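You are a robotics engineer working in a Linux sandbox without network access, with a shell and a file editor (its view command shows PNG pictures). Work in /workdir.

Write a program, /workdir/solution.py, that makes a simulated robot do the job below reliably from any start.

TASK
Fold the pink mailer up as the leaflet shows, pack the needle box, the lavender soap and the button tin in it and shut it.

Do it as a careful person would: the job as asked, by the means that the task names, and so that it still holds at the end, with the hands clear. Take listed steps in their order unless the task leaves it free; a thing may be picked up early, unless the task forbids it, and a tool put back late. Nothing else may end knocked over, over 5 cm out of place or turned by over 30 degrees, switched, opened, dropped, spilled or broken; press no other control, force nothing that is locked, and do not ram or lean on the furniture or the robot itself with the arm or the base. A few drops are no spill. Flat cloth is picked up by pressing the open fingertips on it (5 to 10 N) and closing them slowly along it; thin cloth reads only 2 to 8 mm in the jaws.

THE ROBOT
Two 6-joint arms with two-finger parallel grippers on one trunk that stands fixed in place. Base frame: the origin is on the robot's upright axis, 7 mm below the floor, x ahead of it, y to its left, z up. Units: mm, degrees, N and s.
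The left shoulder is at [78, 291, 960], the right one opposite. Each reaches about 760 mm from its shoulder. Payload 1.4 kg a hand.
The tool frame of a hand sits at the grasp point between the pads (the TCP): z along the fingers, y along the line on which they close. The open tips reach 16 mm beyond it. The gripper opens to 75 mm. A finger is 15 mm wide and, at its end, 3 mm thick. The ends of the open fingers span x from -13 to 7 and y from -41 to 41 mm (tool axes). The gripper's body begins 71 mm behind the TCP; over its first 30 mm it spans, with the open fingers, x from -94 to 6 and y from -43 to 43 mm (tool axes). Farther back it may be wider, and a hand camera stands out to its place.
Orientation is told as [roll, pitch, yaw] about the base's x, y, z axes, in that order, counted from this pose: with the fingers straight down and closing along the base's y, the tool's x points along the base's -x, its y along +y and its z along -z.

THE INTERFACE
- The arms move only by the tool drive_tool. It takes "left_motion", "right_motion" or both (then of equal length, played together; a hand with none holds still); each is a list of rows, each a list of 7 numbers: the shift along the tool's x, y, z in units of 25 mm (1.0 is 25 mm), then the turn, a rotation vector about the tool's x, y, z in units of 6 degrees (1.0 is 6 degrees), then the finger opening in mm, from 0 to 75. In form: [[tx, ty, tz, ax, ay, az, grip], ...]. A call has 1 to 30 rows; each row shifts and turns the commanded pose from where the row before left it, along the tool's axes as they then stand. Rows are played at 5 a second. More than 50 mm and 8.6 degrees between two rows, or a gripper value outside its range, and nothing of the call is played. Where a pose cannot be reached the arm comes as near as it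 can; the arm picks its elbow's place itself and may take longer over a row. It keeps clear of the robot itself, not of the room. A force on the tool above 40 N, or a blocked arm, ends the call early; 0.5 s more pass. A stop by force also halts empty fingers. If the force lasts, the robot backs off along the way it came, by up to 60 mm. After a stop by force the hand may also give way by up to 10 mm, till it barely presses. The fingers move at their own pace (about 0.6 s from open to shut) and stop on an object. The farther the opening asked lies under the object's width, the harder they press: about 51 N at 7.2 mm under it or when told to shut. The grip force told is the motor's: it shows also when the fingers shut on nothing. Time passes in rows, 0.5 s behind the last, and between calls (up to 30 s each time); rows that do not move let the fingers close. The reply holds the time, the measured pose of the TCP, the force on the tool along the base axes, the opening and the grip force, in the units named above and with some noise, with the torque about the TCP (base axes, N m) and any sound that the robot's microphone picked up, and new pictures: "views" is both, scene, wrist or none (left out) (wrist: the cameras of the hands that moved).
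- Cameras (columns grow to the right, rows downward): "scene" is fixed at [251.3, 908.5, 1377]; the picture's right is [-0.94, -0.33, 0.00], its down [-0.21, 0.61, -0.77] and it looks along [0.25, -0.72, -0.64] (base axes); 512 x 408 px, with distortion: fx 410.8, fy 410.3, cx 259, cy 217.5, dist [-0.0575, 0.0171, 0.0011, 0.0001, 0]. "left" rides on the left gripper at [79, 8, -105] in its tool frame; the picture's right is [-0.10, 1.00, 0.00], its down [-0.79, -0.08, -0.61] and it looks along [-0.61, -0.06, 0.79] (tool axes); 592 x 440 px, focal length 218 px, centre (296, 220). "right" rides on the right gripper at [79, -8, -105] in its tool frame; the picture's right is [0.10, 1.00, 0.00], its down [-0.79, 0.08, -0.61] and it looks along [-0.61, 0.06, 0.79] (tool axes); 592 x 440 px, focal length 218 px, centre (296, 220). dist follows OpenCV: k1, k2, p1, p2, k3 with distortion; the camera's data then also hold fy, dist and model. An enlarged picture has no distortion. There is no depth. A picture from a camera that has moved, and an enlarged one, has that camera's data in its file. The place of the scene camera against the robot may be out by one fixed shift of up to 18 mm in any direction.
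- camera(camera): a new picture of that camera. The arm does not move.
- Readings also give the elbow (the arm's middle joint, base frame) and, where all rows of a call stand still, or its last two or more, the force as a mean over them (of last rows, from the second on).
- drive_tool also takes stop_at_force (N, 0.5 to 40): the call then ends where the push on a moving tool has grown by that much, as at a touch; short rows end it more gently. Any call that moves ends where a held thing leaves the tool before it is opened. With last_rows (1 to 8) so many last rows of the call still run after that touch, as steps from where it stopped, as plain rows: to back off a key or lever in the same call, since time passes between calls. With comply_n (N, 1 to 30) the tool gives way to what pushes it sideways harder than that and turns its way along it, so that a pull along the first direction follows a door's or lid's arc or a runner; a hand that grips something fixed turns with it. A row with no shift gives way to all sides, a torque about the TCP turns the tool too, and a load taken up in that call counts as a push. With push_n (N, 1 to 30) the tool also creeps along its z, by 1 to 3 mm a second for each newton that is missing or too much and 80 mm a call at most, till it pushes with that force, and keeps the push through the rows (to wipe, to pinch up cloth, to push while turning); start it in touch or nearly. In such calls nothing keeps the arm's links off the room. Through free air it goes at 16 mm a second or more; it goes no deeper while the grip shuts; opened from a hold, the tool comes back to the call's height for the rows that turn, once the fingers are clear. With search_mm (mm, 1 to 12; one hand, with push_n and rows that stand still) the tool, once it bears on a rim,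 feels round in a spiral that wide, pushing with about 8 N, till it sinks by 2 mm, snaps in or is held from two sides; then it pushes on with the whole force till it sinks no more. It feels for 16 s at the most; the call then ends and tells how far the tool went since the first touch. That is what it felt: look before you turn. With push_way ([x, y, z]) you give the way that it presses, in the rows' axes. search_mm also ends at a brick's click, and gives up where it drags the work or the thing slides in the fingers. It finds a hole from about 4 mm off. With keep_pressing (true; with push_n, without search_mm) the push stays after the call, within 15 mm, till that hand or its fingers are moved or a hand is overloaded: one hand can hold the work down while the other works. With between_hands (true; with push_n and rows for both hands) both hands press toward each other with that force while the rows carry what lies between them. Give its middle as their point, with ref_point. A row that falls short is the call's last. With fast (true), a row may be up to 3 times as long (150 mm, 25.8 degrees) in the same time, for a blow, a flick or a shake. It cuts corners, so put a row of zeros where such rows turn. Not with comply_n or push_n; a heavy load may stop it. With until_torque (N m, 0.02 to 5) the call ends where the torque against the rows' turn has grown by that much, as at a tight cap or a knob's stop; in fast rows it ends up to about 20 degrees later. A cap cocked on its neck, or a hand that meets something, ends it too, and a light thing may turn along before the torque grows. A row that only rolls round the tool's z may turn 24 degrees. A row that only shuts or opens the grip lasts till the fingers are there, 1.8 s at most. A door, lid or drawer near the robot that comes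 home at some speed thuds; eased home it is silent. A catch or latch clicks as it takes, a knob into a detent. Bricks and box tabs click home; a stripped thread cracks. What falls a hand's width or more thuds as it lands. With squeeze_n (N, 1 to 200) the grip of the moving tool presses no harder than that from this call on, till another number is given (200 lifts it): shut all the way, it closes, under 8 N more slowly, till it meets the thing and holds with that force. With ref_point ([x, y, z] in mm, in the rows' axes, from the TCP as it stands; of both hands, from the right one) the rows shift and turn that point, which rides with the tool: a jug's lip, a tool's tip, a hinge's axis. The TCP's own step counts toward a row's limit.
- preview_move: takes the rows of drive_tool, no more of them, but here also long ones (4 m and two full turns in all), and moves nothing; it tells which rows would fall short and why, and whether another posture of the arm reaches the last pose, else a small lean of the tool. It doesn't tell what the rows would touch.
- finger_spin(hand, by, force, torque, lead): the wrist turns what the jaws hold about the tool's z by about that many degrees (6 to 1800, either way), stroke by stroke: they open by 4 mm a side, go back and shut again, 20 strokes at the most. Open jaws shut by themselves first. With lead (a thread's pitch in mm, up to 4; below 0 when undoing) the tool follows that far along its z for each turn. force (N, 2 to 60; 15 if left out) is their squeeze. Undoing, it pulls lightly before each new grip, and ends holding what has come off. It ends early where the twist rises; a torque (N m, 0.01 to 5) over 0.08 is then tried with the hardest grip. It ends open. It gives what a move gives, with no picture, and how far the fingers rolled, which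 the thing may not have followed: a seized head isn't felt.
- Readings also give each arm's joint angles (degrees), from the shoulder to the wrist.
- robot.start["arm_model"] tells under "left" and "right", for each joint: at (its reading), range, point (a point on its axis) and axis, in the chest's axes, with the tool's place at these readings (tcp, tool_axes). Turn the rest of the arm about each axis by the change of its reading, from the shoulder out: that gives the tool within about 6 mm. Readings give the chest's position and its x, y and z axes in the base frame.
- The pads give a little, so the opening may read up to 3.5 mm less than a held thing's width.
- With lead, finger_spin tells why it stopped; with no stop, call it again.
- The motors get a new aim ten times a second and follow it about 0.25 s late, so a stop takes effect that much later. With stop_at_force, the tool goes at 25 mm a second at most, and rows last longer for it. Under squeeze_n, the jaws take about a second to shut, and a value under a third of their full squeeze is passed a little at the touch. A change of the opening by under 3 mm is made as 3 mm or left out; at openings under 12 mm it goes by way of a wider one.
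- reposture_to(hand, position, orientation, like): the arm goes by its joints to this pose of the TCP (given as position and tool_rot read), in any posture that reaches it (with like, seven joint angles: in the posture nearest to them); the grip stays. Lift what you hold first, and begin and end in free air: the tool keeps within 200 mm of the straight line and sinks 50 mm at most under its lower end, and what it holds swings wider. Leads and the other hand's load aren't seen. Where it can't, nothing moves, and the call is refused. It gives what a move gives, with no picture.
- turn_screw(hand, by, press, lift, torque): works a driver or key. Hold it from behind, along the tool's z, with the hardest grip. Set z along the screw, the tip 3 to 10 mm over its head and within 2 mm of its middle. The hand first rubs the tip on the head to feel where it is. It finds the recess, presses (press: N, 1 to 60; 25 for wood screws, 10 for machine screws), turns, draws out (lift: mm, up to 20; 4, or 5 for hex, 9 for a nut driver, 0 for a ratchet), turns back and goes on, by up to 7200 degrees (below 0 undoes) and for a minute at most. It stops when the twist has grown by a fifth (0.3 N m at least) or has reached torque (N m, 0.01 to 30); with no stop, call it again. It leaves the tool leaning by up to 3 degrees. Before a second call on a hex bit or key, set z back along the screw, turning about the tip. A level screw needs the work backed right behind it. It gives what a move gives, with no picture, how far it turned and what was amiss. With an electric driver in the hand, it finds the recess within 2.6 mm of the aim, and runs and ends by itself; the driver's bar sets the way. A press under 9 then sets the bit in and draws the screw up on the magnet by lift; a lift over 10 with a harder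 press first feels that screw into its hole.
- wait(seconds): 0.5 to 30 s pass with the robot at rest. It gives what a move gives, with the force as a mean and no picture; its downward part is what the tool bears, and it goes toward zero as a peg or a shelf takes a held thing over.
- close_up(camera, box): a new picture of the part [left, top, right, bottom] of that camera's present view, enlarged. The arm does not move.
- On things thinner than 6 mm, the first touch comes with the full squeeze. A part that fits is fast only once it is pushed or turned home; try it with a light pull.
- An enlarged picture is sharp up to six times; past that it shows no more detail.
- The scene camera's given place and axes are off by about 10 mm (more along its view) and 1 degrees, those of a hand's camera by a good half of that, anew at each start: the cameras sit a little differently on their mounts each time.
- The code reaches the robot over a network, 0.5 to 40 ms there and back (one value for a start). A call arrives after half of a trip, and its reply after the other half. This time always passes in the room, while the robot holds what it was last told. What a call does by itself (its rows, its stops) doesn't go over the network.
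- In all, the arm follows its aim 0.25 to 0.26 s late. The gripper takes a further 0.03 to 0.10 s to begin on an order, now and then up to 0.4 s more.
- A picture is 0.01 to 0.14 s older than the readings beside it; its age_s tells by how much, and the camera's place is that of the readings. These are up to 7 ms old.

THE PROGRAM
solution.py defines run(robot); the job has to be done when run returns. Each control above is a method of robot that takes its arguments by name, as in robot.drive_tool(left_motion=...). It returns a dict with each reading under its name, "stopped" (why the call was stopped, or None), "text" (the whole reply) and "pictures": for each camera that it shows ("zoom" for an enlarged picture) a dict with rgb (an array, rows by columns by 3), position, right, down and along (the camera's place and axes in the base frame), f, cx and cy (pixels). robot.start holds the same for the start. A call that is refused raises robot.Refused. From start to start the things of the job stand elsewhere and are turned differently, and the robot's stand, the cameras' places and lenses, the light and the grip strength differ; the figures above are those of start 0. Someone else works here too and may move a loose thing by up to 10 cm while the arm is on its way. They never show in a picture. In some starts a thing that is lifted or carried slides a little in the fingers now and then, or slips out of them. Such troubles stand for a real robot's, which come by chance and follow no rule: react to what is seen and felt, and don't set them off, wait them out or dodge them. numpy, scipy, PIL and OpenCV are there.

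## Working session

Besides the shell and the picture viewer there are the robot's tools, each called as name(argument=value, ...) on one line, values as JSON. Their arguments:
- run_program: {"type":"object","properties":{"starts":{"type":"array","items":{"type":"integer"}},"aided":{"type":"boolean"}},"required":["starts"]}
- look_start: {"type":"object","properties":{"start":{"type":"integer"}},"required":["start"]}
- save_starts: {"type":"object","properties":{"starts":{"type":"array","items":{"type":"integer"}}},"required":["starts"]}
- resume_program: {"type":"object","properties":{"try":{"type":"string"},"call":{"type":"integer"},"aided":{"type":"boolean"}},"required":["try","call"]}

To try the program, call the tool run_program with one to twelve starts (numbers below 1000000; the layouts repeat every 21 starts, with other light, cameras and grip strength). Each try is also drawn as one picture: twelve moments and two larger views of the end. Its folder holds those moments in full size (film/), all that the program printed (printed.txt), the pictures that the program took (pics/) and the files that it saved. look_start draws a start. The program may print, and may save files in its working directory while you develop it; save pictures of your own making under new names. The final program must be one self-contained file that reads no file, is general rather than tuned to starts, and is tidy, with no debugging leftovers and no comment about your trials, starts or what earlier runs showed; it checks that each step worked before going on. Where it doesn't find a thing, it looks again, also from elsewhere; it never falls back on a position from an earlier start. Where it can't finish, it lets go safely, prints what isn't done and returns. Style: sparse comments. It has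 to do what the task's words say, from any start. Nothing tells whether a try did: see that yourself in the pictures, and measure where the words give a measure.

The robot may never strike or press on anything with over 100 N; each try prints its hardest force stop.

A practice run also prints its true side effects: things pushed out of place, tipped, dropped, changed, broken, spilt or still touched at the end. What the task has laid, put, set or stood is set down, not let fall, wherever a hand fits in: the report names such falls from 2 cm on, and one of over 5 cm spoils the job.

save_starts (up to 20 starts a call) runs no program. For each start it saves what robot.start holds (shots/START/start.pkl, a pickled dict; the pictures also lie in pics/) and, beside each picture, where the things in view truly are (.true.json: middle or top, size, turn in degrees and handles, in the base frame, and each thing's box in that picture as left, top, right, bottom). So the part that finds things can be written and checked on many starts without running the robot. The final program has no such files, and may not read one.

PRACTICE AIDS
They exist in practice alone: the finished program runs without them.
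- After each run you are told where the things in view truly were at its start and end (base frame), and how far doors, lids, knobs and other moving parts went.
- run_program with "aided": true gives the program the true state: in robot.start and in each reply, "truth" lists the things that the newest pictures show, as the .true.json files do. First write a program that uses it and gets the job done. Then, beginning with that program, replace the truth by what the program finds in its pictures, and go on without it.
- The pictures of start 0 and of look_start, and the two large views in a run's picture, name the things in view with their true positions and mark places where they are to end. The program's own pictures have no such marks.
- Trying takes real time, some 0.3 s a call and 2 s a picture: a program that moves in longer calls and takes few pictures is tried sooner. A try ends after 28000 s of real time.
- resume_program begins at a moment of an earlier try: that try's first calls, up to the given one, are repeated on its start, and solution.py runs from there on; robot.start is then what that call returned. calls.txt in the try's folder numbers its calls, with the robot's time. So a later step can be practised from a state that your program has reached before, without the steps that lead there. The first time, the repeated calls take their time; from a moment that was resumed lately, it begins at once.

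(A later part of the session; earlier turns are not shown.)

```bash
cd /workdir && diff -rq src bak/129; grep -n "^def swung" -A22 src/40_vision.py; grep -n "^def agreement" -A22 src/40_vision.py; ls runs/133_start93/ | tr '\n' ' '; sed -n 1,25p exp/tv.py | cut -c1-220
```

```text
Files src/55_strokes.py and bak/129/55_strokes.py differ
Only in bak/129: solution.py
286:def swung(views, mailer, crease, doubt):
287-    """The mailer with one crease at the angle that agrees best with some pictures."""
288-    changes = [change for change in range(-180, 181, 5) if -60 < mailer[crease] + change < 135 or not change]
289-    shapes = [mailer.folded({crease: mailer[crease] + change}) for change in changes]
290-    return shapes[np.argmax([agreement(views, shape) - doubt * abs(change) ** 0.5 for shape, change in zip(shapes, changes)])]
291-
292-
293-def fitted(views, mailer, spread):
294-    """The mailer fitted to the rims in some pictures, given how far each crease may be off."""
295-    size, slips = len(mailer.state), np.ones((len(views), 6))
296-
297-    def errors(values):
298-        for i, slip in enumerate(values[size:].reshape(-1, 6)):
299-            if (slip != slips[i]).any():
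300-                slips[i] = slip
301-                views[i].place(slip)
302-        return np.concatenate([[], *[edge_errors(view, placements(*values[:size]), match)
303-                                     for view, match in zip(views, matches)]])
304-
305-    values = prior = np.r_[mailer.state, np.zeros(slips.size)]
306-    spread, matches = np.r_[10, 10, 0, 5, 4 * bool(mailer.roll), spread, ([1.3] * 3 + [0.3] * 3) * len(views)], []
307-    errors(values)
308-    for reach in 14, 9, 6, 4, 3:
272:def agreement(views, mailer):
273-    found, missed = rims(views, mailer)
274-    return cover(views, mailer) + 25 * found.sum() - 15 * missed.sum()
275-
276-
277-def slid(views, mailer):
278-    """The mailer in the nearby pose in which it covers the most pink."""
279-    for step in 40, 20, 10, 5:
280-        moves = np.array(list(itertools.product((0, -1, 1), repeat=3))) * [step, step, step / 3]
281-        while best := np.argmax([cover(views, mailer.moved(*mailer.pose + move)) - 30 * step * move.any() for move in moves]):
282-            mailer = mailer.moved(*mailer.pose + moves[best])
283-    return mailer
284-
285-
286-def swung(views, mailer, crease, doubt):
287-    """The mailer with one crease at the angle that agrees best with some pictures."""
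288-    changes = [change for change in range(-180, 181, 5) if -60 < mailer[crease] + change < 135 or not change]
289-    shapes = [mailer.folded({crease: mailer[crease] + change}) for change in changes]
290-    return shapes[np.argmax([agreement(views, shape) - doubt * abs(change) ** 0.5 for shape, change in zip(shapes, changes)])]
291-
292-
293-def fitted(views, mailer, spread):
294-    """The mailer fitted to the rims in some pictures, given how far each crease may be off."""
592.state 615.state 631.state 642.state 663.state 680.state 696.state 730.state calls.txt film film.png log.txt look0592.pkl look0592.views look0615.pkl look0615.views look0631.pkl look0631.views look0642.pkl look0642.views look0663.pkl look0663.views look0680.pkl look0680.views look0696.pkl look0696.views look0730.pkl look0730.views pics printed.txt solution.py exec(open('/workdir/exp/off.py').read())
import sys
def table_pic(t,m,more=()):
    im=np.zeros((250,400,3),np.uint8);im[t.inland(table_grid(0,4))>0]=(120,170,200);im[t.low<=0]=(230,240,240);im[t.tall<=0]=(60,60,160);im=cv2.resize(im[::-1,::-1].copy(),None,fx=1,fy=1)
    P=lambda p:np.stack([399-(p[...,1]+750)/4,249-p[...,0]/4],-1).round().astype(np.int32)
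    for k,mm in enumerate((m,*more)):
        for (ax,sh),n in zip(zip(*mm.placements()),NAMES): cv2.polylines(im,[P(sh+PANELS[n][3]@ax[:,:2].T)],True,[(200,0,200),(255,0,0),(0,120,0),(0,0,0)][k%4],1)
    for th,c in zip(t.things,((0,150,0),(150,0,150),(200,50,0))):
        if th.middle is not None: cv2.fillConvexPoly(im,cv2.convexHull(P(th.middle+th.corners@th.axes.T)),c)
    return im
if __name__=='__main__':
    ims=[]
    for s in(0,2,4,14):
        rig,more,d=offline(81,start=s);V=load_views(rig,d+'/views.pkl');m=Mailer(more['m']);th=things_to_pack();t0=time.time();t=Table(V,m,th);T=truth_of(s)
        print(s,round(time.time()-t0,1),more['bias'],[(x.middle if x.middle is None or x.name not in T else (x.middle-T[x.name]['centre'],round((x.yaw-T[x.name]['yaw']+90)%180-90))) for x in th]);ims.append(table_pic(t,m
    grid(ims,2,scale=1.3)
```

```bash
cd /workdir && python3 - <<'E'
import sys;sys.path.insert(0,'exp')
from ed import sub
sub('src/40_vision.py','''    changes = [change for change in range(-180, 181, 5) if -60 < mailer[crease] + change < 135 or not change]
''','''    most = 93 if crease == 'lid' else 135
    changes = [change for change in range(-180, 181, 5) if -60 < mailer[crease] + change < most or not change]
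''')
sub('src/70_job.py','''        self.guide(arm, path[1:-2], squeeze_n=30)
        self.let_go()
''','''        self.guide(arm, path[1:-2], squeeze_n=30)
        self.mailer = path[-3]['shape']
        self.let_go()
''')
sub('src/70_job.py','''            self.mailer['lid'] = felt
''','''            self.mailer['lid'], self.shut = felt, felt >= 87
''')
sub('src/70_job.py','''        if mailer['lid'] < 87:
''','''        if not self.shut:
''')
sub('src/70_job.py','''class Job(Hands):
''','''class Job(Hands):
    shut = False

''')
E
./build.sh exp/full.py; cat > exp/t1.py <<'E'
exec(open('/workdir/exp/feas.py').read())
_rp=ridge_pins
def ridge_pins(shape,sides=(-1,1)): return [dict(p,at=p['at']-shape.way(4*s,0)) for s in sides for p in _rp(shape,[s])]
H=fake_job('133_start93/696');plan=H.plan(*lid_tucking(H.mailer));h=plan.hold[0];o=H.rig.other(plan.arm);m=H.mailer
print(plan.cost,h['axes'].T@m.axes,h['q'])
for name,at,push in ('push',h['at'],h['push']),('rest',h['at'],0*Z),('up',h['at']+10*Z,0*Z),('back',h['at']+10*Z-12*h['axes'][:,2],0*Z):
    A=bodies(o,solve(o.side,at,h['axes'])[0],0,push)[1]
    for k in (1,5,-4,-3,-2,-1):
        p=plan.path[k];B=bodies(plan.arm,p['q'],p['grip'],p.get('push',0*Z))[1];D=distance.cdist(A,B)-BALL_RADIUS[:,None]-BALL_RADIUS;i,j=np.unravel_index(D.argmin(),D.shape)
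        print(f'{name} {k}: {D.min():.0f} ({i},{j})',end='; ')
    print()
print(len(HAND),len(BALL_RADIUS))
E
OMP_NUM_THREADS=1 python3 exp/t1.py; sed -n '718,727p' runs/133_start93/calls.txt
```

```text
34.547722024804074 [[ 0.5 -0.1 -0.9]
 [-0.3 -1.   0. ]
 [-0.8  0.2 -0.5]] [  6.3  40.  100.7  37.9  60.  -88.4]
push 1: 126 (72,21); push 5: 100 (73,21); push -4: 29 (50,21); push -3: 37 (50,21); push -2: 35 (50,21); push -1: 29 (50,21); 
rest 1: 96 (21,9); rest 5: 26 (21,21); rest -4: 9 (45,50); rest -3: 12 (45,50); rest -2: 12 (49,67); rest -1: 2 (49,67); 
up 1: 91 (21,12); up 5: 22 (21,21); up -4: 7 (50,67); up -3: 10 (42,50); up -2: 3 (49,67); up -1: -5 (49,67); 
back 1: 97 (21,18); back 5: 31 (21,21); back -4: 7 (50,67); back -3: 11 (50,67); back -2: 5 (49,67); back -1: -2 (45,67); 
66 78
718 1690.2 s drive_tool
719 1690.2 s camera
720 1692.0 s drive_tool
721 1693.4 s drive_tool
722 1695.1 s drive_tool
723 1696.5 s drive_tool
724 1698.2 s drive_tool
725 1703.4 s drive_tool
726 1704.1 s reposture_to
727 1709.3 s drive_tool
```

```bash
cd /workdir && python3 - <<'E'
import sys;sys.path.insert(0,'exp')
from ed import sub
sub('src/55_strokes.py',"35, 62)) / 9) ** 2","38, 70)) / 7) ** 2")
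sub('src/55_strokes.py',"""push=-4.5 * shape.way(0, cos(lid), sin(lid)),
                touch=['lid', 'tuck', 'front'], alone=True)""","""push=-4.5 * shape.way(0, cos(lid), sin(lid)), touch=['lid', 'tuck', 'front'])""")
sub('src/45_plan.py',"for point in (point for point in path if 'alone' not in point):","for point in path:")
sub('src/60_work.py',"[point['shape'] for point in points if 'alone' not in point][::-2]","[point['shape'] for point in points[::-2]]")
sub('src/60_work.py'," for point in path[::-2] if 'alone' not in point]"," for point in path[::-2]]")
E
grep -n alone src/*; ./build.sh exp/full.py; OMP_NUM_THREADS=1 python3 exp/rp.py 125_start93/571 125_start93/690 125_start93/706 125_start100/865 125_start86/859 125_start94/917 125_start84/769 | grep -v old; sed -i '/_rp/d' exp/t1.py;  OMP_NUM_THREADS=1 python3 exp/t1.py
```

```text
src/45_plan.py:155:                    cost[batch] += self.hindrance(arm, q[batch], grip, point, () if 'alone' in point else others)
src/60_work.py:118:        alone = [(*stroke(arm, points, (), limit), points, arm) for points in strokes for arm in self.rig.arms]
src/60_work.py:119:        for least, path, points, arm in sorted(alone, key=lambda plan: plan[0]):
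    [ 425.  167. -105.] 10 right z [ 0.6  0.2 -0.8] x [0.7 0.2 0.6] [ 17.  43. 101.  49. -39. -69.]
    none
125_start93/690 raise_lid
    [426. -28. -69.] 10 left z [-0.5  0.  -0.9] x [-0.9  0.   0.5] [ 8. 48. 84. 56. 29. 74.]
    [400.  20. -85.] 9 right z [ 0.6 -0.2 -0.8] x [ 0.7 -0.2  0.6] [ -7.  35. 114.  36. -40. -85.]
125_start93/706 tuck_in
    [427. -29. -69.] 36 left z [-0.9  0.2 -0.3] x [ 0.3 -0.1 -0.9] [   3.   47.   96.   47.   70. -100.]
    [400.  20. -85.] 33 left z [-0.9  0.2 -0.3] x [ 0.3 -0.1 -0.9] [ 13.  29. 140. -37.  60. -38.]
125_start100/865 tuck_in
    [431.  97. -70.] 32 left z [-0.9  0.2 -0.3] x [ 0.3 -0.1 -0.9] [ 20.  43. 106.  -5.  65. -52.]
    [400.  20. -85.] 33 left z [-0.9  0.2 -0.3] x [ 0.3 -0.1 -0.9] [ 13.  29. 140. -36.  60. -38.]
125_start86/859 tuck_in
    [430. -73. -85.] 36 right z [ 0.9 -0.  -0.3] x [-0.3 -0.  -0.9] [-21.  32. 130. -33. -57.  35.]
    [400.  20. -85.] 33 left z [-0.9  0.2 -0.3] x [ 0.3 -0.1 -0.9] [ 13.  26. 140. -34.  60. -38.]
125_start94/917 tuck_in
    [439. -34. -73.] 39 left z [-0.9  0.2 -0.3] x [ 0.3 -0.1 -0.9] [  2.  42. 102.  35.  70. -89.]
    [400.  20. -85.] 34 left z [-0.9  0.2 -0.3] x [ 0.3 -0.1 -0.9] [ 13.  27. 140. -34.  60. -38.]
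125_start84/769 tuck_in
    [471.  54. -80.] 37 left z [-0.9  0.2 -0.3] x [ 0.3 -0.1 -0.9] [ 15.  41. 113. -17.  62. -43.]
    [400.  20. -85.] 33 left z [-0.9  0.2 -0.3] x [ 0.3 -0.1 -0.9] [ 13.  29. 140. -37.  60. -38.]
36.37446282429224 [[ 0.3 -0.1 -0.9]
 [-0.3 -1.   0. ]
 [-0.9  0.2 -0.3]] [  2.8  45.7  97.5  44.2  69.8 -97.9]
push 1: 146 (71,21); push 5: 118 (48,21); push -4: 48 (45,21); push -3: 59 (50,21); push -2: 57 (50,21); push -1: 51 (50,21); 
rest 1: 118 (21,12); rest 5: 49 (21,21); rest -4: 30 (42,49); rest -3: 31 (42,50); rest -2: 30 (42,49); rest -1: 23 (45,67); 
up 1: 113 (21,12); up 5: 45 (21,21); up -4: 24 (50,67); up -3: 28 (42,50); up -2: 24 (45,67); up -1: 14 (45,67); 
back 1: 120 (21,18); back 5: 55 (21,21); back -4: 28 (50,67); back -3: 32 (45,67); back -2: 27 (45,67); back -1: 19 (45,67); 
66 78
```

```bash
cd /workdir && sed -i "s/point, () if 'alone' in point else others)/point, others)/" src/45_plan.py && sed -i 's/shape.at(s \* 93, -22, HEIGHT + 2)/shape.at(s * 92, -22, HEIGHT + 2)/' src/55_strokes.py && sed -i 's/way(4\*s/way(5*s/' exp/cur.py && ./build.sh exp/cur.py
```

```text
(no output)
```

resume_program(try="125_start93", call=571, aided=true)

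```text
start 93: the program ran to its end; ended at 2477 s after 538 calls; force stops 0; side effects: none; picture: runs/134_start93/film.png
truly, at the start (base frame, mm): pink mailer middle [438.0, -28.0, 736.0], turned -31.0 degrees; needle box middle [362.0, -337.0, 750.0], turned 101.0 degrees; pink mailer inside top [440.0, -24.0, 737.0], turned -31.0 degrees; lavender soap middle [268.0, -349.0, 751.0], turned 92.0 degrees; button tin middle [456.0, -325.0, 751.0], turned 97.0 degrees; pink mailer left front ear middle [287.0, -43.0, 736.0], turned to -0.0 degrees (shut 90.0, open 0.0); pink mailer left wall top middle [288.0, 63.0, 736.0], turned to 0.0 degrees (shut 90.0, open 0.0); pink mailer left outer wall middle [322.0, 43.0, 736.0], turned to -0.0 degrees (shut 90.0, open 0.0); pink mailer left inner wall middle [255.0, 84.0, 736.0], turned to 0.0 degrees (shut 90.0, open 0.0); pink mailer left back ear middle [383.0, 113.0, 736.0], turned to 0.0 degrees (shut 90.0, open 0.0); pink mailer front wall middle [389.0, -107.0, 736.0], turned to 0.0 degrees (shut 90.0, open 0.0); narrow cream board middle [362.0, -337.0, 738.0], turned 97.0 degrees; pink mailer back wall middle [486.0, 52.0, 736.0], turned to -0.0 degrees (shut 90.0, open 0.0); pink mailer left lid wing middle [436.0, 189.0, 736.0], turned to 0.0 degrees (shut 90.0, open 0.0); pink mailer right front ear middle [493.0, -168.0, 736.0], turned to -0.0 degrees (shut 90.0, open 0.0); pink mailer lid middle [534.0, 130.0, 736.0], turned to -0.0 degrees (shut 90.0, open 0.0)
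truly, at the end (base frame, mm): pink mailer middle [303.0, -54.0, 736.0], turned -83.0 degrees; needle box middle [288.0, -16.0, 745.0], turned -166.0 degrees; pink mailer inside top [307.0, -53.0, 737.0], turned -83.0 degrees; lavender soap middle [313.0, -107.0, 746.0], turned -174.0 degrees; button tin middle [316.0, -100.0, 763.0], turned -146.0 degrees; pink mailer left lid wing middle [318.0, 38.0, 862.0], turned to 85.9 degrees (shut 90.0, open 0.0); pink mailer right lid wing middle [341.0, -139.0, 862.0], turned to 85.3 degrees (shut 90.0, open 0.0); pink mailer tuck flap middle [322.0, -51.0, 926.0], turned to 73.6 degrees (shut 90.0, open 0.0); pink mailer right wall top middle [315.0, -148.0, 809.0], turned to 89.7 degrees (shut 90.0, open 0.0); pink mailer left wall top middle [291.0, 41.0, 809.0], turned to 88.4 degrees (shut 90.0, open 0.0); pink mailer lid middle [356.0, -47.0, 864.0], turned to 2.4 degrees (shut 90.0, open 0.0); pink mailer right outer wall middle [315.0, -151.0, 773.0], turned to 89.6 degrees (shut 90.0, open 0.0); pink mailer left outer wall middle [291.0, 44.0, 773.0], turned to 89.6 degrees (shut 90.0, open 0.0); pink mailer right inner wall middle [314.0, -144.0, 773.0], turned to 89.8 degrees (shut 90.0, open 0.0); pink mailer left inner wall middle [291.0, 37.0, 773.0], turned to 91.0 degrees (shut 90.0, open 0.0); pink mailer left back ear middle [322.0, 45.0, 771.0], turned to 89.5 degrees (shut 90.0, open 0.0)
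truly, parts that move: pink mailer left front ear turns from 90 (shut) to 0 (open) degrees: -0 at the start, -0 to 90 on the way, 89.5 at the end; pink mailer left wall top turns from 90 (shut) to 0 (open) degrees: 0 at the start, 0 to 94.2 on the way, 88.4 at the end; pink mailer left outer wall turns from 90 (shut) to 0 (open) degrees: -0 at the start, -0 to 90.3 on the way, 89.6 at the end; pink mailer left inner wall turns from 90 (shut) to 0 (open) degrees: 0 at the start, 0 to 91 on the way, 91 at the end; pink mailer left back ear turns from 90 (shut) to 0 (open) degrees: 0 at the start, 0 to 90 on the way, 89.5 at the end; pink mailer front wall turns from 90 (shut) to 0 (open) degrees: 0 at the start, 0 to 90 on the way, 90 at the end; pink mailer back wall turns from 90 (shut) to 0 (open) degrees: -0 at the start, -0 to 91.1 on the way, 90.2 at the end; pink mailer left lid wing turns from 90 (shut) to 0 (open) degrees: 0 at the start, -0.2 to 162.4 on the way, 85.9 at the end
== 1109 
GAVE UP tuck_in keeps failing
```

```bash
cd /workdir && cat runs/134_start93/log.txt
```

```text
>> fold_tuck plan 10 right == 594 [419, 176, 736] y-104 lid=-24 tuck=60 fe-=90 o-=90 t-=93 i-=86 o+=90 t+=93 i+=86
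>> start_wing 1 plan 13 right == 617 [423, 177, 736] y-104 front=89 w+=50
>> fold_wing 1 plan 9 right == 633 lid=-27 t-=91 i-=88 w+=90
>> start_wing -1    best pose [425 -25 -70] 12 1
   shift [425. -25. -70.] 11 right
== 644 [424, -17, 736] y-69 be-=90 fe+=90
plan 13 left == 666 [424, -19, 736] y-68 w-=50 be+=90
>> fold_wing -1 plan 24 left == 682 [424, -20, 736] y-68 w-=88 t+=91 i+=88
>> raise_lid plan 36 left plan 10 left == 698 lid=1
>> tuck_in plan 36 left 705 g1.00 l -2,37,210 e -2,-1,2 F 6,6,3 w63.0 back=91 tuck=64 t+=94 i+=86
707 g0.94 l -1,23,186 e -1,1,-0 F -6,-3,-1 w70.0 lid=9 tuck=81
709 g0.85 l -1,20,167 e -1,1,-1 F -8,-5,-0 w70.0 lid=12 tuck=98
711 g0.83 l -2,16,148 e -2,-2,-2 F 8,4,3 w70.0 lid=20 tuck=110
713 g0.90 l -0,7,135 e -0,-1,1 F -9,-6,0 w51.6 lid=24 tuck=119
715 g0.87 l 1,7,124 e 1,8,5 F -0,-0,5 w50.9 tuck=130
   ## STOP 145 stopped in row 3 (left hand): the held thing left the tool; the commanded pose is now the measured one
718 g0.60 l 1,11,116 e 1,17,8 F 4,2,0 w48.1 tuck=137
720 g0.30 l 2,15,113 e 2,26,16 F 7,7,3 w48.6 tuck=141
722 g0.30 l -1,17,113 e -1,33,25 F 4,8,4 w52.4 [418, -19, 736] y-65 tuck=145
724 g0.87 l 3,-5,107 e 3,24,14 F -7,0,2 w68.5 [417, -19, 736] y-64 tuck=82
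727 g1.73 l 3,-11,101 e 3,27,18 F -4,1,7 w73.5 [412, -22, 736] y-64 lid=22 tuck=86 w+=86
729 g2.00 l 4,-11,92 e 4,29,21 F -1,2,14 w73.3 [409, -24, 736] y-65 tuck=94
== 737 [415, 34, 736] y-2 back=89 lid=-6 tuck=66 SOAP[31. 13. 10.] TIN[ 2. 16. 27.]
>> tuck_in    best pose [395 -85 -95] 31 12
   shift [342. -61. -64.] 10 left
741 slid l 16,-125,40 e -1,-1,0 F -7,4,3  [343, -76, 736] y-55 back=91 lid=-1 SOAP[35. 16. 10.] TIN[ 7. 19. 27.]
== 748 
plan 44 left 753 g1.00 l -3,44,203 e -3,1,-1 F 9,3,2 w66.0 tuck=73
755 g0.56 l -1,26,182 e -1,4,-5 F 8,1,3 w69.0 lid=8 tuck=88
757 g0.42 l 3,22,166 e 3,2,-2 F -8,-1,-2 w72.0 lid=13 tuck=99
759 g0.41 l 2,20,150 e 2,1,0 F 10,0,3 w72.1 lid=18 tuck=113
761 g0.46 l 1,11,136 e 1,2,3 F 9,1,2 w52.5 tuck=123
763 g0.59 l 0,11,131 e 0,11,11 F 1,1,3 w49.6 tuck=131
765 g0.35 l 1,14,119 e 1,20,11 F -0,2,6 w49.9 tuck=136
767 g0.30 l 0,22,118 e 0,33,21 F -8,8,4 w50.4 [343, -77, 736] y-55 tuck=145
769 g0.30 l -2,29,120 e -2,44,32 F -6,9,6 w50.5 [340, -77, 736] y-53 tuck=154
771 g1.10 l 0,1,110 e 0,30,18 F 6,3,6 w69.0 [338, -78, 736] y-53 tuck=86
774 g1.59 l 1,-23,98 e 1,14,15 F 5,0,7 w74.8 [317, -94, 736] y-50  BOX[-32.   7.   9.] TIN[ 6. 24. 27.]
776 g2.00 l 1,-24,96 e 1,15,26 F 5,-1,21 w74.8 lid=20
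== 782 [342, -49, 736] y-12 lid=-6 tuck=69
>> tuck_in    best pose [395 -85 -95] 30 11
   shift [ 303. -110.  -48.] 3 left
785 slid l 61,-51,39 e -5,0,-1 F 7,-1,-3  [303, -113, 736] y-42 lid=-2 TIN[19. 27. 27.]
TROUBLE a hand finds no free way
== 797 
>> tuck_in    best pose [365 -40 -85] 30 10
   shift [ 326. -146.  -50.] 2 left
801 slid l -58,50,41 e 4,0,1 F -4,-2,2  [332, -142, 736] y-46 w-=87 BOX[-36.   9.   9.] TIN[14. 27. 27.]
TROUBLE row 17 (row 17: the arm would meet the robot's body; short by 13.0 mm and 3.0 degrees)
== 814 
>> tuck_in    best pose [365 -40 -85] 30 10
   shift [ 318. -157.  -56.] 3 left
817 slid l 78,34,44 e 1,-1,4 F -7,-1,3  [320, -151, 736] y-53 lid=-1
== 824 [319, -151, 736] y-53 
   shift [ 312. -161.  -58.] 1 left
828 slid l 77,46,42 e 2,-2,2 F -7,-1,2  [313, -156, 736] y-57 
== 835 [311, -156, 736] y-57 
   shift [ 304. -166.  -62.] 1 left
838 slid l 77,48,43 e 2,-0,4 F -8,-2,2  [306, -160, 736] y-60 
== 845 [305, -160, 736] y-60 
   shift [ 289.  -54. -102.] 9 right
850 slid r -56,-58,38 e -0,-1,-1 F 3,-0,-3  [300, -46, 740] y-102 t2 lid=8 tuck=74 t+=91 i+=88 BOX[-30.  -6.  11.] SOAP[62. 15.  7.] TIN[59. 24. 25.]
== 858 [301, -46, 736] y-103 lid=6
   shift [310.  -8. -96.] 2 right
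862 slid r 51,51,39 e -2,0,-0 F 3,-5,2  [302, -3, 736] y-92  TIN[63. 23. 27.]
== 869 
   shift [307. -41. -81.] 1 left
873 slid l -57,-55,39 e 1,2,-1 F -2,-3,2  [300, -41, 736] y-81 t-=90 i-=90 BOX[-34.  -6.   9.] SOAP[58. 10. 10.] TIN[55. 15. 27.]
== 880 [301, -42, 736] y-81 lid=4
   shift [304. -54. -83.] 0 left
885 slid l -92,45,40 e 2,3,0 F -3,-3,2  [302, -50, 736] y-83  TIN[51. 16. 27.]
== 892 
   shift [303. -47. -86.] 0 right
896 slid r 93,-32,40 e -0,-1,0 F 2,3,-2  [302, -41, 736] y-84 
== 903 [302, -39, 736] y-84 
plan 60 None TROUBLE the hands do not reach
== 912 
>> tuck_in    best pose [365 -40 -85] 29 9
   shift [305. -52. -85.] 0 left
916 slid l -94,2,40 e 1,4,0 F -3,-1,1 w0.8 [303, -48, 736] y-84 
== 923 
   shift [305. -46. -86.] 0 right
927 slid r 94,-1,39 e -0,1,-1 F 2,4,-2  [302, -38, 736] y-84  TIN[55. 15. 27.]
== 934 [302, -37, 736] y-84 
   shift [305. -50. -84.] 0 left
938 slid l -95,-17,39 e -1,-1,-1 F -0,4,-2  [302, -46, 736] y-83 
== 945 [303, -49, 736] y-83 
   shift [304. -46. -86.] 0 right
950 slid r 92,-17,40 e -2,-1,-0 F 1,3,-2  [301, -36, 736] y-85 
== 957 [302, -36, 736] y-85 
   shift [305. -49. -84.] 0 left
962 slid l -95,-17,38 e -1,-1,-1 F -1,3,-2  [302, -45, 736] y-83  TIN[51. 13. 27.]
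== 969 [303, -47, 736] y-83 
   shift [304. -45. -86.] 0 right
974 slid r 92,-16,38 e -1,-1,-2 F 1,4,-2  [301, -36, 736] y-85 
== 981 
   shift [304. -49. -84.] 1 left
985 slid l -93,-32,39 e 0,-2,-1 F -0,4,-2  [301, -46, 736] y-83 
== 992 [303, -48, 736] y-83 
   shift [304. -46. -86.] 0 right
996 slid r 92,-31,39 e -1,-1,-1 F 2,4,-3  [303, -38, 736] y-85  BOX[-37. -11.   9.]
== 1003 
plan 60 None TROUBLE the hands do not reach
== 1012 
>> tuck_in    best pose [365 -40 -85] 29 9
   shift [305. -51. -84.] 1 left
1016 slid l -93,-32,40 e -0,-1,0 F 0,4,-3  [302, -47, 736] y-83 
== 1023 [303, -48, 736] y-83  SOAP[56.  6. 10.]
   shift [304. -46. -85.] 0 right
1028 slid r 92,-16,38 e -1,-0,-1 F 1,3,-2  [302, -37, 736] y-84  TIN[54.  9. 27.]
== 1035 
   shift [305. -50. -84.] 0 left
1039 slid l -94,-16,38 e -0,0,-1 F -0,4,-2  [302, -46, 736] y-83  TIN[50.  9. 27.]
== 1046 
   shift [304. -59. -84.] 0 left
1049 slid l -95,30,39 e -0,3,-1 F -2,-4,2  [303, -53, 736] y-83 
== 1056 [302, -54, 736] y-83 
   shift [303. -51. -86.] 0 right
1060 slid r 94,-17,39 e -0,-1,-1 F 2,4,-2  [302, -44, 736] y-84 t+=90 i+=90
== 1067 [302, -43, 736] y-84 
   shift [305. -56. -85.] 0 left
1071 slid l -93,0,40 e 2,1,0 F -2,-1,1  [303, -53, 736] y-83 
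== 1078 
   shift [304. -51. -86.] 0 right
1082 slid r 92,-18,38 e -2,-2,-1 F 1,3,-3  [301, -41, 736] y-85 
== 1089 
   shift [304. -54. -84.] 1 left
1093 slid l -93,-34,40 e -0,-3,0 F -1,4,-2  [300, -50, 736] y-82 
== 1100 [303, -54, 736] y-83 
plan 60 None TROUBLE the hands do not reach
== 1109 
GAVE UP tuck_in keeps failing
```

```bash
cd /workdir; python3 - <<'E'
import glob,pickle,re,numpy as np
exec(open('solution.py').read().split('# ---------------------------------------------------------------- keeping clear')[0])
for d in sorted(glob.glob('runs/12[035]_*')+glob.glob('runs/13[34]_*')):
    L=open(d+'/log.txt').read()
    if '>> tuck_in' not in L: continue
    n=int(re.findall(r'== (\d+)',L.split('>> tuck_in')[1].split(' g1.00')[0]) [-1] if '== ' in L.split('>> tuck_in')[1].split(' g1.00')[0] else re.findall(r'== (\d+)',L.split('>> tuck_in')[0])[-1])
    P=pickle.load(open(f'{d}/look{n:04d}.pkl','rb'))
    if len(P['true'])!=5+len(CREASES): continue
    t,e=Mailer(P['true']),Mailer(P['est'])
    print(d[5:],'true',*[f"{t['wing',s]:.1f}" for s in(-1,1)],'est',*[f"{e['wing',s]:.1f}" for s in(-1,1)],'tuck_in x',L.count('>> tuck_in'),'fold_wing x',L.count('>> fold_wing'),[x for x in re.findall(r' w(1\d\.\d)',L.split('>> fold_wing',1)[1].split('>> raise_lid')[0])])
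print(PANELS['wing',1][3].round())
E
```

```text
120_start22 true 93.9 91.5 est 92.5 90.6 tuck_in x 1 fold_wing x 2 ['10.9', '11.1']
120_start24 true 92.5 93.9 est 91.9 93.0 tuck_in x 1 fold_wing x 3 ['10.7', '10.9', '12.0']
120_start27 true 95.1 95.8 est 94.7 95.3 tuck_in x 1 fold_wing x 2 ['11.4', '14.4']
120_start30 true 93.1 92.0 est 91.9 91.2 tuck_in x 1 fold_wing x 2 ['11.5', '10.6']
120_start31 true 92.9 95.6 est 92.2 94.8 tuck_in x 1 fold_wing x 2 ['11.7', '11.4']
120_start32 true 93.7 94.3 est 92.8 94.3 tuck_in x 1 fold_wing x 2 ['10.8', '11.0']
120_start33 true 92.5 95.0 est 91.3 93.8 tuck_in x 1 fold_wing x 2 ['10.4']
120_start37 true 94.9 93.2 est 94.7 91.0 tuck_in x 1 fold_wing x 2 ['11.1', '11.1']
120_start41 true 92.9 92.6 est 92.1 91.3 tuck_in x 1 fold_wing x 2 ['10.4']
120_start49 true 93.9 95.0 est 93.7 93.2 tuck_in x 1 fold_wing x 2 []
120_start56 true 93.3 93.4 est 94.7 91.5 tuck_in x 1 fold_wing x 2 ['10.7', '10.0']
120_start57 true 91.1 93.7 est 90.6 93.0 tuck_in x 1 fold_wing x 2 ['10.9', '10.9']
123_start44 true 95.7 90.5 est 96.8 88.5 tuck_in x 1 fold_wing x 2 ['14.0', '14.4']
123_start47 true 97.1 93.6 est 97.6 91.7 tuck_in x 1 fold_wing x 2 ['14.4', '14.2']
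123_start52 true 92.4 92.2 est 92.2 90.9 tuck_in x 1 fold_wing x 2 ['13.8', '12.5']
123_start58 true 92.6 89.6 est 92.1 87.4 tuck_in x 1 fold_wing x 2 ['12.4', '14.2']
123_start62 true 89.4 90.9 est 88.7 89.6 tuck_in x 1 fold_wing x 2 ['13.4', '13.8']
123_start63 true 91.7 91.2 est 91.5 89.5 tuck_in x 1 fold_wing x 2 ['12.2', '12.6']
123_start69 true 90.5 87.9 est 89.9 86.3 tuck_in x 1 fold_wing x 3 ['13.9', '14.2', '14.2']
123_start70 true 92.8 91.4 est 92.6 89.4 tuck_in x 1 fold_wing x 2 ['12.6', '13.7']
123_start78 true 88.9 92.1 est 89.0 90.3 tuck_in x 1 fold_wing x 2 ['12.5', '14.2']
123_start81 true 93.7 88.9 est 93.6 87.5 tuck_in x 1 fold_wing x 2 ['14.3', '12.3']
125_start100 true 93.0 88.2 est 93.4 85.5 tuck_in x 1 fold_wing x 2 ['13.7', '14.0']
125_start102 true 93.7 92.4 est 94.6 90.3 tuck_in x 1 fold_wing x 2 ['12.4', '13.1']
125_start104 true 90.3 88.3 est 90.1 87.1 tuck_in x 1 fold_wing x 2 ['14.1', '13.8']
125_start84 true 93.8 90.4 est 93.7 89.8 tuck_in x 1 fold_wing x 2 ['12.3', '12.3']
125_start86 true 96.6 93.4 est 98.8 91.9 tuck_in x 1 fold_wing x 2 ['12.1', '14.0']
125_start87 true 89.7 88.6 est 89.5 87.0 tuck_in x 1 fold_wing x 2 ['13.8', '14.0']
125_start90 true 92.2 91.8 est 94.3 90.4 tuck_in x 1 fold_wing x 2 ['12.3', '12.3']
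125_start91 true 89.8 90.5 est 89.0 88.7 tuck_in x 1 fold_wing x 2 ['13.7', '14.0']
125_start93 true 87.9 90.7 est 86.5 90.5 tuck_in x 1 fold_wing x 2 ['14.1', '13.9']
125_start94 true 92.7 89.5 est 92.2 88.8 tuck_in x 1 fold_wing x 2 ['12.9', '12.2']
125_start98 true 92.5 89.6 est 94.0 88.2 tuck_in x 1 fold_wing x 2 ['13.8', '13.9']
125_start99 true 92.8 88.2 est 92.8 86.6 tuck_in x 1 fold_wing x 2 ['14.0', '12.5']
133_start93 true 87.9 94.6 est 86.5 93.9 tuck_in x 1 fold_wing x 2 []
134_start93 true 88.2 90.3 est 86.6 89.8 tuck_in x 7 fold_wing x 2 []
[[ 87. 133.]
 [ 99. 134.]
 [109. 138.]
 [118. 143.]
 [130. 153.]
 [142. 165.]
 [152. 180.]
 [152. 211.]
 [ 87. 234.]]
```

```bash
cd /workdir && python3 - <<'E'
import glob,re,numpy as np
rows=[]
for d in sorted(glob.glob('runs/12[035]_*')+glob.glob('runs/13[34]_*')):
    L=open(d+'/log.txt').read()
    if '>> tuck_in' not in L: continue
    e=[list(map(float,x)) for x in re.findall(r' g\d\.\d\d \w \S+ e \S+?,(\S+?),(\S+) ',L.split('>> tuck_in')[1])][:12]
    rows.append([round(.7*(v+w)) for v,w in e])
    if max(rows[-1][:10])>7 or '134' in d: print(d,rows[-1])
R=np.array([r for r in rows[:-2] if len(r)==12]);print(R.max(0),R.mean(0).round(),len(R))
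E
```

```text
runs/134_start93 [1, 1, 0, -3, 0, 9, 18, 29, 41, 27, 31, 35]
[ 3  4  5  0  1  3  1  1  3  5  3 11] [-0. -2. -3. -4. -3. -1. -4. -4. -2. -4. -3. -1.] 34
```

```bash
cd /workdir && python3 - <<'E'
import sys;sys.path.insert(0,'exp')
from ed import sub
sub('src/60_work.py','''    def guide(self, arm, path, **options):''','''    def guide(self, arm, path, most_lag=np.inf, **options):''')
sub('src/60_work.py','''            if push.any():
                share = np.clip(0.4 * share + 0.6 * arm.pressing(unit(push)) / np.linalg.norm(push), 0.3, 2)
            self.note(arm, f'g{share:.2f}')  # DEBUG
''','''            self.note(arm, f'g{share:.2f}')  # DEBUG
            if push.any():
                if (arm.aim[0] - arm.tip) @ unit(push) > most_lag:
                    raise Trouble('the card does not give way')
                share = np.clip(0.4 * share + 0.6 * arm.pressing(unit(push)) / np.linalg.norm(push), 0.3, 2)
''')
sub('src/70_job.py','self.guide(arm, path[1:-2], squeeze_n=30)','self.guide(arm, path[1:-2], 13, squeeze_n=30)')
sub('src/60_work.py','''        self.rig.move(arm, *self.travel(arm, above, self.opening), *pinch, dict(at=point['at'], axes=point['axes'], step=5),
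                      dict(push=0.6 * point['push'], rows=2), squeeze_n=22)
''','''        place = point['at'] + point.get('play', 0) * (0, 3, -3, 5, -5, 2, -2)[self.failures]
        self.rig.move(arm, *self.travel(arm, above, self.opening), *pinch, dict(at=place, axes=point['axes'], step=5),
                      dict(push=0.6 * point['push'], rows=2), squeeze_n=22)
        print(f'sunk{place[2] - arm.tip[2]:.0f}', end=' ')  # DEBUG
        if place[2] - arm.tip[2] > 19:
            raise Trouble('a hold has missed the card')
''')
sub('src/55_strokes.py','''wish=slanting(s),
                 touch=[*side_panels(s), ('wing', s)])''','''wish=slanting(s), play=shape.way(s, 0),
                 touch=[*side_panels(s), ('wing', s)])''')
sub('src/55_strokes.py','''def dragging(shapes, spot):
    """A stroke that draws the mailer through some places, unturned, with the upright fingertips pressed on its floor."""
    def point(shape, height, push):
        return dict(at=shape.at(*spot, height), push=push, shape=shape, steady=900, step=10, rows=2,
                    wish=lambda tools: (angle_to(tools[..., 2], -Z) / 7) ** 2)
''','''def dragging(shapes, pin):
    """A stroke that draws the mailer through some places, unturned, with the fingertips pressed on it."""
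    def point(shape, height, push):
        return dict(pin, at=pin['at'] + shape.centre - shapes[0].centre + height * Z, push=push, shape=shape,
                    steady=900, step=10, rows=2)
''')
sub('src/60_work.py','''    """The ways to draw the mailer by its floor, toward a pose or straight ahead."""
    for way, spot in itertools.product(((goal - mailer.pose) * [1, 1, 0] + X, 120 * X), ((0, 0), (0, 35))):
        yield dragging, spot, np.linspace(mailer.pose, mailer.pose + way, 17)
''','''    """The ways to draw the mailer by its floor or by its finished sides, toward a pose or straight ahead."""
    floor = [dict(at=mailer.at(0, v, 0), wish=lambda tools: (angle_to(tools[..., 2], -Z) / 7) ** 2) for v in (0, 35)]
    for way in (goal - mailer.pose) * [1, 1, 0] + X, 120 * X:
        for pin in ridge_pins(mailer) if mailer.walled else floor:
            yield dragging, pin, np.linspace(mailer.pose, mailer.pose + way, 17)
''')
sub('src/60_work.py',"self.slide(goal, *prods(mailer) if mailer.rolled(-1) and mailer.rolled(1) else drags(mailer, goal))","self.slide(goal, *drags(mailer, goal), *prods(mailer) if mailer.walled else ())")
sub('src/70_job.py',"(not (self.mailer.rolled(1) and self.mailer.rolled(-1)))","(not self.mailer.walled)")
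sub('src/70_job.py',"""+ [f'packing the {thing.name}' for thing in self.table.things if not thing.packed] + ['shutting the mailer'])""","""+ [f'packing the {thing.name}' for thing in self.table.things if not thing.packed] + ['shutting the mailer'])""")
sub('src/30_model.py','''    def latched(self):''','''    @property
    def walled(self):
        return self.rolled(-1) and self.rolled(1)

    def latched(self):''')
E
./build.sh exp/full.py; OMP_NUM_THREADS=1 python3 exp/replay.py 134_start93/1109 2>&1 | cut -c1-200 | head -40
```

```text
   best pose [365 -40 -85] 29 9
   shift [366. -40. -84.] 9 left
l [-92. -22. 100.] z [ 0.9 -0.2 -0.3] x [-0.3  0.1 -0.9] [-26.  16. 149. -24. -64.  47.]
l [-92. -22.  75.] z [ 0.9 -0.2 -0.3] x [-0.3  0.1 -0.9] [-26.  23. 149. -32. -64.  47.]
l [-92. -22.  75.] z [ 0.9 -0.2 -0.3] x [-0.3  0.1 -0.9] [-26.  23. 149. -32. -64.  47.]
l [-92. -22.  75.] z [ 0.9 -0.2 -0.3] x [-0.3  0.1 -0.9] [-24.  24. 146. -25. -65.  52.]
l [-92. -22.  75.] z [ 0.9 -0.2 -0.3] x [-0.3  0.1 -0.9] [-22.  25. 141. -18. -66.  56.]
l [-92. -22.  75.] z [ 0.9 -0.2 -0.3] x [-0.3  0.1 -0.9] [-20.  27. 137. -12. -67.  60.]
l [-92. -22.  75.] z [ 0.9 -0.2 -0.3] x [-0.3  0.1 -0.9] [-18.  29. 132.  -5. -68.  65.]
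l [-92. -22.  75.] z [ 0.9 -0.2 -0.3] x [-0.3  0.1 -0.9] [-18.  29. 132.  -5. -68.  65.]
l [-92. -22. 100.] z [ 0.9 -0.2 -0.3] x [-0.3  0.1 -0.9] [-18.  24. 132.   1. -68.  65.]
1110 l 30; 1111 l 6; 1112 l 15; 1113 l 3; 1114 l 5; 1115 r 7; 1116 l 25; plan 29 right l [-92. -22.  75.] z [ 0.9 -0.  -0.3] x [-0.3 -0.  -0.9] [-20.  26. 149. -46. -57.  34.]
r [  0.  37. 217.] z [-0.2  0.  -1. ] x [ 1.  -0.  -0.2] [ 39.  38.  56.  81.   8. -57.]
r [  0.  36. 195.] z [-0.1  0.  -1. ] x [ 1.  -0.  -0.1] [ 41.  40.  57.  80.   4. -56.]
r [  0.  22. 186.] z [-0.1  0.  -1. ] x [ 1.  -0.  -0.1] [ 42.  37.  65.  75.   4. -55.]
r [ -0.  19. 168.] z [-0.1  0.  -1. ] x [ 1.  -0.  -0.1] [ 42.  36.  70.  71.   4. -54.]
r [  0.  18. 150.] z [-0.1  0.  -1. ] x [ 1.  -0.  -0.1] [ 42.  36.  74.  67.   4. -54.]
r [  0.   8. 134.] z [-0.1  0.  -1. ] x [ 1.  -0.  -0.1] [ 43.  35.  80.  62.   4. -54.]
r [  0.  -0. 119.] z [-0.1  0.1 -1. ] x [ 1.   0.  -0.1] [ 46.  28.  94.  48.  -1. -51.]
r [  0.  -6. 108.] z [-0.1  0.3 -0.9] x [ 1.   0.  -0.1] [ 49.  23. 108.  33.  -8. -49.]
r [  0. -11.  97.] z [-0.1  0.5 -0.9] x [ 1.   0.  -0.1] [ 53.  20. 119.  19. -16. -48.]
r [  0. -16.  88.] z [-0.1  0.6 -0.8] x [ 1.   0.1 -0.1] [ 56.  19. 127.   6. -22. -47.]
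r [  0. -29.  93.] z [-0.1  0.2 -1. ] x [ 1.   0.  -0.1] [ 50.  23. 110.  33.  -6. -47.]
r [ -0. -38.  83.] z [-0.1  0.1 -1. ] x [ 1.   0.  -0.1] [ 49.  26. 107.  38.  -2. -48.]
r [  0. -40.  71.] z [-0.1  0.1 -1. ] x [ 1.   0.  -0.1] [ 49.  27. 109.  35.  -2. -47.]
1117 r 9; 1118 l 30; 1119 l 3; sunk0 1120 l 2; 1121 r 25; 1122 r 3; 1123 r 3; 1124 r 3; 1125 r 3; 1126 r 3; 1127 r 3; 1128 r 3; 1129 r 3; 1130 r 3; 1131 r 6; 1132 l 7; 1133 r 3; 1134 r 3; 1135 r 6; 11
r [  0. -32.  84.] z [ 0.  0. -1.] x [-0.7 -0.7  0. ] [37. 31. 99. 50.  0. 75.]
r [  0. -32.  76.] z [ 0.  0. -1.] x [-0.7 -0.7  0. ] [37. 32. 99. 48.  0. 76.]
r [  0. -30.  97.] z [ 0.  0. -1.] x [-0.7 -0.7  0. ] [37. 30. 97. 53.  0. 75.]
r [ 0. 43. 87.] z [ 0.  0. -1.] x [-0.7 -0.7  0. ] [32. 45. 74. 61.  0. 71.]
r [ 0. 43. 74.] z [ 0.  0. -1.] x [-0.7 -0.7  0. ] [32. 46. 76. 58.  0. 71.]
r [ 0. 43. 74.] z [ 0.  0. -1.] x [-0.7 -0.7  0. ] [32. 46. 76. 58.  0. 71.]
r [ 0. 43. 87.] z [ 0.  0. -1.] x [-0.7 -0.7  0. ] [32. 45. 74. 61.  0. 71.]
1139 r 18; 1140 r 2; 1141 r 1; 1142 r 8; 1143 r 6; 1144 r 17; felt 89.0 1145 r 3; 1146 l 15; 1147 r 17; 
```

```bash
cd /workdir; cat > exp/cur.py <<'E'
_rp=ridge_pins
loud('tuck_in')
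@logged
def run(robot):
    global ridge_pins
    H=resume(robot,'125_start93/571')
    while (t:=next(H.to_do()))[0].__name__!='tuck_in': print('>>',t[0].__name__,end=' ');H.attempt(*t)
    tow=Hands.tow;Hands.tow=lambda H,goal:H.slide(goal,*drags(H.mailer,goal));H.shift(H.mailer.pose+[-35,45,0]);Hands.tow=tow
    ridge_pins=lambda shape,sides=(-1,1):[dict(p,at=p['at']-shape.way(5*s,0)) for s in sides for p in _rp(shape,[s])]
    for H.failures in 0,1,3:
        if t:=next(H.to_do(),None): print('>>',t[0].__name__,end=' ');H.attempt(*t)
    H.finish()
E
./build.sh exp/cur.py
```

```text
(no output)
```

resume_program(try="125_start93", call=571, aided=true)

```text
start 93: the program ran to its end; ended at 1855 s after 242 calls; force stops 0; side effects: none; picture: runs/135_start93/film.png
truly, at the start (base frame, mm): pink mailer middle [438.0, -28.0, 736.0], turned -31.0 degrees; needle box middle [362.0, -337.0, 750.0], turned 101.0 degrees; pink mailer inside top [440.0, -24.0, 737.0], turned -31.0 degrees; lavender soap middle [268.0, -349.0, 751.0], turned 92.0 degrees; button tin middle [456.0, -325.0, 751.0], turned 97.0 degrees; pink mailer left front ear middle [287.0, -43.0, 736.0], turned to -0.0 degrees (shut 90.0, open 0.0); pink mailer left wall top middle [288.0, 63.0, 736.0], turned to 0.0 degrees (shut 90.0, open 0.0); pink mailer left outer wall middle [322.0, 43.0, 736.0], turned to -0.0 degrees (shut 90.0, open 0.0); pink mailer left inner wall middle [255.0, 84.0, 736.0], turned to 0.0 degrees (shut 90.0, open 0.0); pink mailer left back ear middle [383.0, 113.0, 736.0], turned to 0.0 degrees (shut 90.0, open 0.0); pink mailer front wall middle [389.0, -107.0, 736.0], turned to 0.0 degrees (shut 90.0, open 0.0); narrow cream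 board middle [362.0, -337.0, 738.0], turned 97.0 degrees; pink mailer back wall middle [486.0, 52.0, 736.0], turned to -0.0 degrees (shut 90.0, open 0.0); pink mailer left lid wing middle [436.0, 189.0, 736.0], turned to 0.0 degrees (shut 90.0, open 0.0); pink mailer right front ear middle [493.0, -168.0, 736.0], turned to -0.0 degrees (shut 90.0, open 0.0); pink mailer lid middle [534.0, 130.0, 736.0], turned to -0.0 degrees (shut 90.0, open 0.0)
truly, at the end (base frame, mm): pink mailer middle [399.0, -25.0, 736.0], turned -72.0 degrees; needle box middle [393.0, 4.0, 745.0], turned -162.0 degrees; lavender soap middle [418.0, -53.0, 746.0], turned -164.0 degrees; button tin middle [413.0, -25.0, 763.0], turned -155.0 degrees; narrow cream board middle [363.0, -338.0, 738.0], turned 97.0 degrees; pink mailer right lid wing middle [444.0, -102.0, 858.0], turned to 91.1 degrees (shut 90.0, open 0.0); pink mailer right wall top middle [428.0, -116.0, 809.0], turned to 93.7 degrees (shut 90.0, open 0.0); pink mailer right front ear middle [398.0, -125.0, 771.0], turned to 89.5 degrees (shut 90.0, open 0.0); pink mailer right outer wall middle [429.0, -119.0, 773.0], turned to 89.6 degrees (shut 90.0, open 0.0); pink mailer right inner wall middle [426.0, -112.0, 773.0], turned to 85.7 degrees (shut 90.0, open 0.0); pink mailer left lid wing middle [390.0, 64.0, 858.0], turned to 88.0 degrees (shut 90.0, open 0.0); pink mailer tuck flap middle [403.0, -24.0, 916.0], turned to 82.0 degrees (shut 90.0, open 0.0); pink mailer left wall top middle [369.0, 65.0, 809.0], turned to 93.9 degrees (shut 90.0, open 0.0); pink mailer left outer wall middle [368.0, 69.0, 773.0], turned to 89.6 degrees (shut 90.0, open 0.0); pink mailer left back ear middle [399.0, 75.0, 771.0], turned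 to 89.5 degrees (shut 90.0, open 0.0); pink mailer left inner wall middle [371.0, 62.0, 773.0], turned to 85.5 degrees (shut 90.0, open 0.0)
truly, parts that move: pink mailer left front ear turns from 90 (shut) to 0 (open) degrees: -0 at the start, -0 to 90 on the way, 89.5 at the end; pink mailer left wall top turns from 90 (shut) to 0 (open) degrees: 0 at the start, 0 to 94.9 on the way, 93.9 at the end; pink mailer left outer wall turns from 90 (shut) to 0 (open) degrees: -0 at the start, -0 to 90.3 on the way, 89.6 at the end; pink mailer left inner wall turns from 90 (shut) to 0 (open) degrees: 0 at the start, 0 to 88.7 on the way, 85.5 at the end; pink mailer left back ear turns from 90 (shut) to 0 (open) degrees: 0 at the start, 0 to 90 on the way, 89.5 at the end; pink mailer front wall turns from 90 (shut) to 0 (open) degrees: 0 at the start, 0 to 89.5 on the way, 89.5 at the end; pink mailer back wall turns from 90 (shut) to 0 (open) degrees: -0 at the start, -0 to 91.1 on the way, 91 at the end; pink mailer left lid wing turns from 90 (shut) to 0 (open) degrees: 0 at the start, 0 to 162.1 on the way, 88 at the end
== 811 lid=8 tuck=82
DONE
```

```bash
cd /workdir && cat runs/135_start93/log.txt
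```

```text
>> fold_tuck plan 10 right sunk-0 == 594 [419, 178, 736] y-104 lid=-25 tuck=60 fe-=90 o-=90 t-=94 i-=86 o+=90 t+=93 i+=86
>> start_wing plan 13 right sunk1 == 617 [422, 178, 736] y-104 front=89 w+=50
>> fold_wing plan 8 right sunk-0 == 633 lid=-28 t-=91 i-=88 w+=91
>> start_wing    best pose [425 -25 -70] 13 1
   shift [425. -25. -70.] 4 left
== 646 [422, -13, 736] y-68 be-=90 fe+=90 be+=90
plan 14 left sunk2 == 668 w-=50
>> fold_wing plan 25 left sunk1 == 684 lid=-30 w-=88 t+=91 i+=88
>> raise_lid plan 36 left plan 10 left sunk5 == 700 lid=2
   shift [391.  23. -69.] 9 left
== 709 
>> tuck_in plan 36 left sunk-2 715 g1.00 l 2,38,211 e 2,1,4 F -6,-4,-2 w62.8 [421, -13, 736] y-68 back=91 t+=94 i+=86
717 g1.00 l 2,24,187 e 2,1,1 F -6,-4,-1 w69.8 lid=10 tuck=78
719 g1.02 l 1,19,164 e 1,0,-4 F 8,4,3 w69.9 lid=14 tuck=99
721 g0.83 l 1,15,148 e 1,-3,-2 F 8,4,3 w69.9 lid=21 tuck=108
723 g0.83 l 1,8,137 e 1,-1,3 F -7,-5,1 w48.8 lid=25 tuck=119
725 g0.98 l 1,8,123 e 1,8,4 F -0,-0,4 w49.5 tuck=131
727 g0.89 l 1,10,115 e 1,16,7 F 6,4,2 w49.6 tuck=136
729 g0.63 l 2,13,112 e 2,24,15 F 6,7,3 w49.9 tuck=137
731 g0.30 l -1,14,113 e -1,29,25 F 3,7,5 w50.2 [414, -12, 736] y-64 tuck=145
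733 g0.30 l 3,-9,106 e 3,19,14 F -5,2,2 w75.0 [412, -13, 736] y-63 tuck=80
TROUBLE the card does not give way
== 742 [411, -14, 736] y-63 lid=8
>> tuck_in plan 32 right sunk-3 751 g1.00 r 1,21,185 e 1,-2,1 F -1,7,3 w71.8 t-=95 i-=86
753 g1.00 r 1,21,184 e 1,-1,-2 F 0,-0,-2 w71.8 
755 g0.92 r 2,19,161 e 2,0,-7 F -1,7,2 w71.8 lid=12 tuck=104
757 g0.60 r 2,15,145 e 2,-4,-5 F -0,7,2 w71.8 lid=19 tuck=114
759 g0.47 r 2,5,133 e 2,-3,-0 F -1,6,2 w52.2 lid=21 tuck=122
761 g0.52 r 2,4,123 e 2,4,4 F -1,5,3 w51.6 lid=25 tuck=130 w-=90
763 g0.55 r 2,5,116 e 2,11,8 F -0,5,2 w48.9 tuck=137
765 g0.48 r 2,8,112 e 2,18,15 F 0,5,2 w49.0 [410, -15, 736] y-64 
767 g0.35 r 5,9,112 e 5,24,24 F 1,7,0 w49.9 [404, -21, 736] y-69 tuck=145
769 g0.30 r 2,-5,102 e 2,24,9 F 0,-0,-0 w68.5 lid=20 tuck=84 w-=88
TROUBLE the card does not give way
== 778 lid=8 tuck=82
>> tuck_in plan 30 right sunk-3 784 g1.00 r 0,19,181 e 0,-4,-0 F 1,-0,3 w70.6 tuck=84
786 g1.00 r 1,22,181 e 1,-1,-5 F 1,-7,-2 w70.5 
788 g0.67 r 1,18,162 e 1,-1,-6 F -1,6,2 w70.6 lid=12 tuck=102
790 g0.43 r 1,12,142 e 1,-6,-8 F -0,3,0 w70.6 lid=20 tuck=115
792 g0.30 r 1,6,134 e 1,-3,-0 F -1,6,1 w50.9 tuck=123
794 g0.35 r 1,1,124 e 1,2,5 F 0,4,3 w50.9 lid=26 tuck=128 w-=91
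796 g0.51 r 1,4,116 e 1,11,8 F 1,4,2 w49.0 tuck=136
798 g0.48 r 0,7,113 e 0,18,15 F 0,5,2 w49.5 [403, -21, 736] y-69 
800 g0.36 r 2,9,113 e 2,25,25 F 0,6,2 w52.6 [399, -25, 736] y-72 tuck=141
802 g0.30 r -1,-6,104 e -1,23,11 F -0,-1,0 w68.5 lid=21 tuck=85 w-=88
TROUBLE the card does not give way
== 811 lid=8 tuck=82
DONE
```

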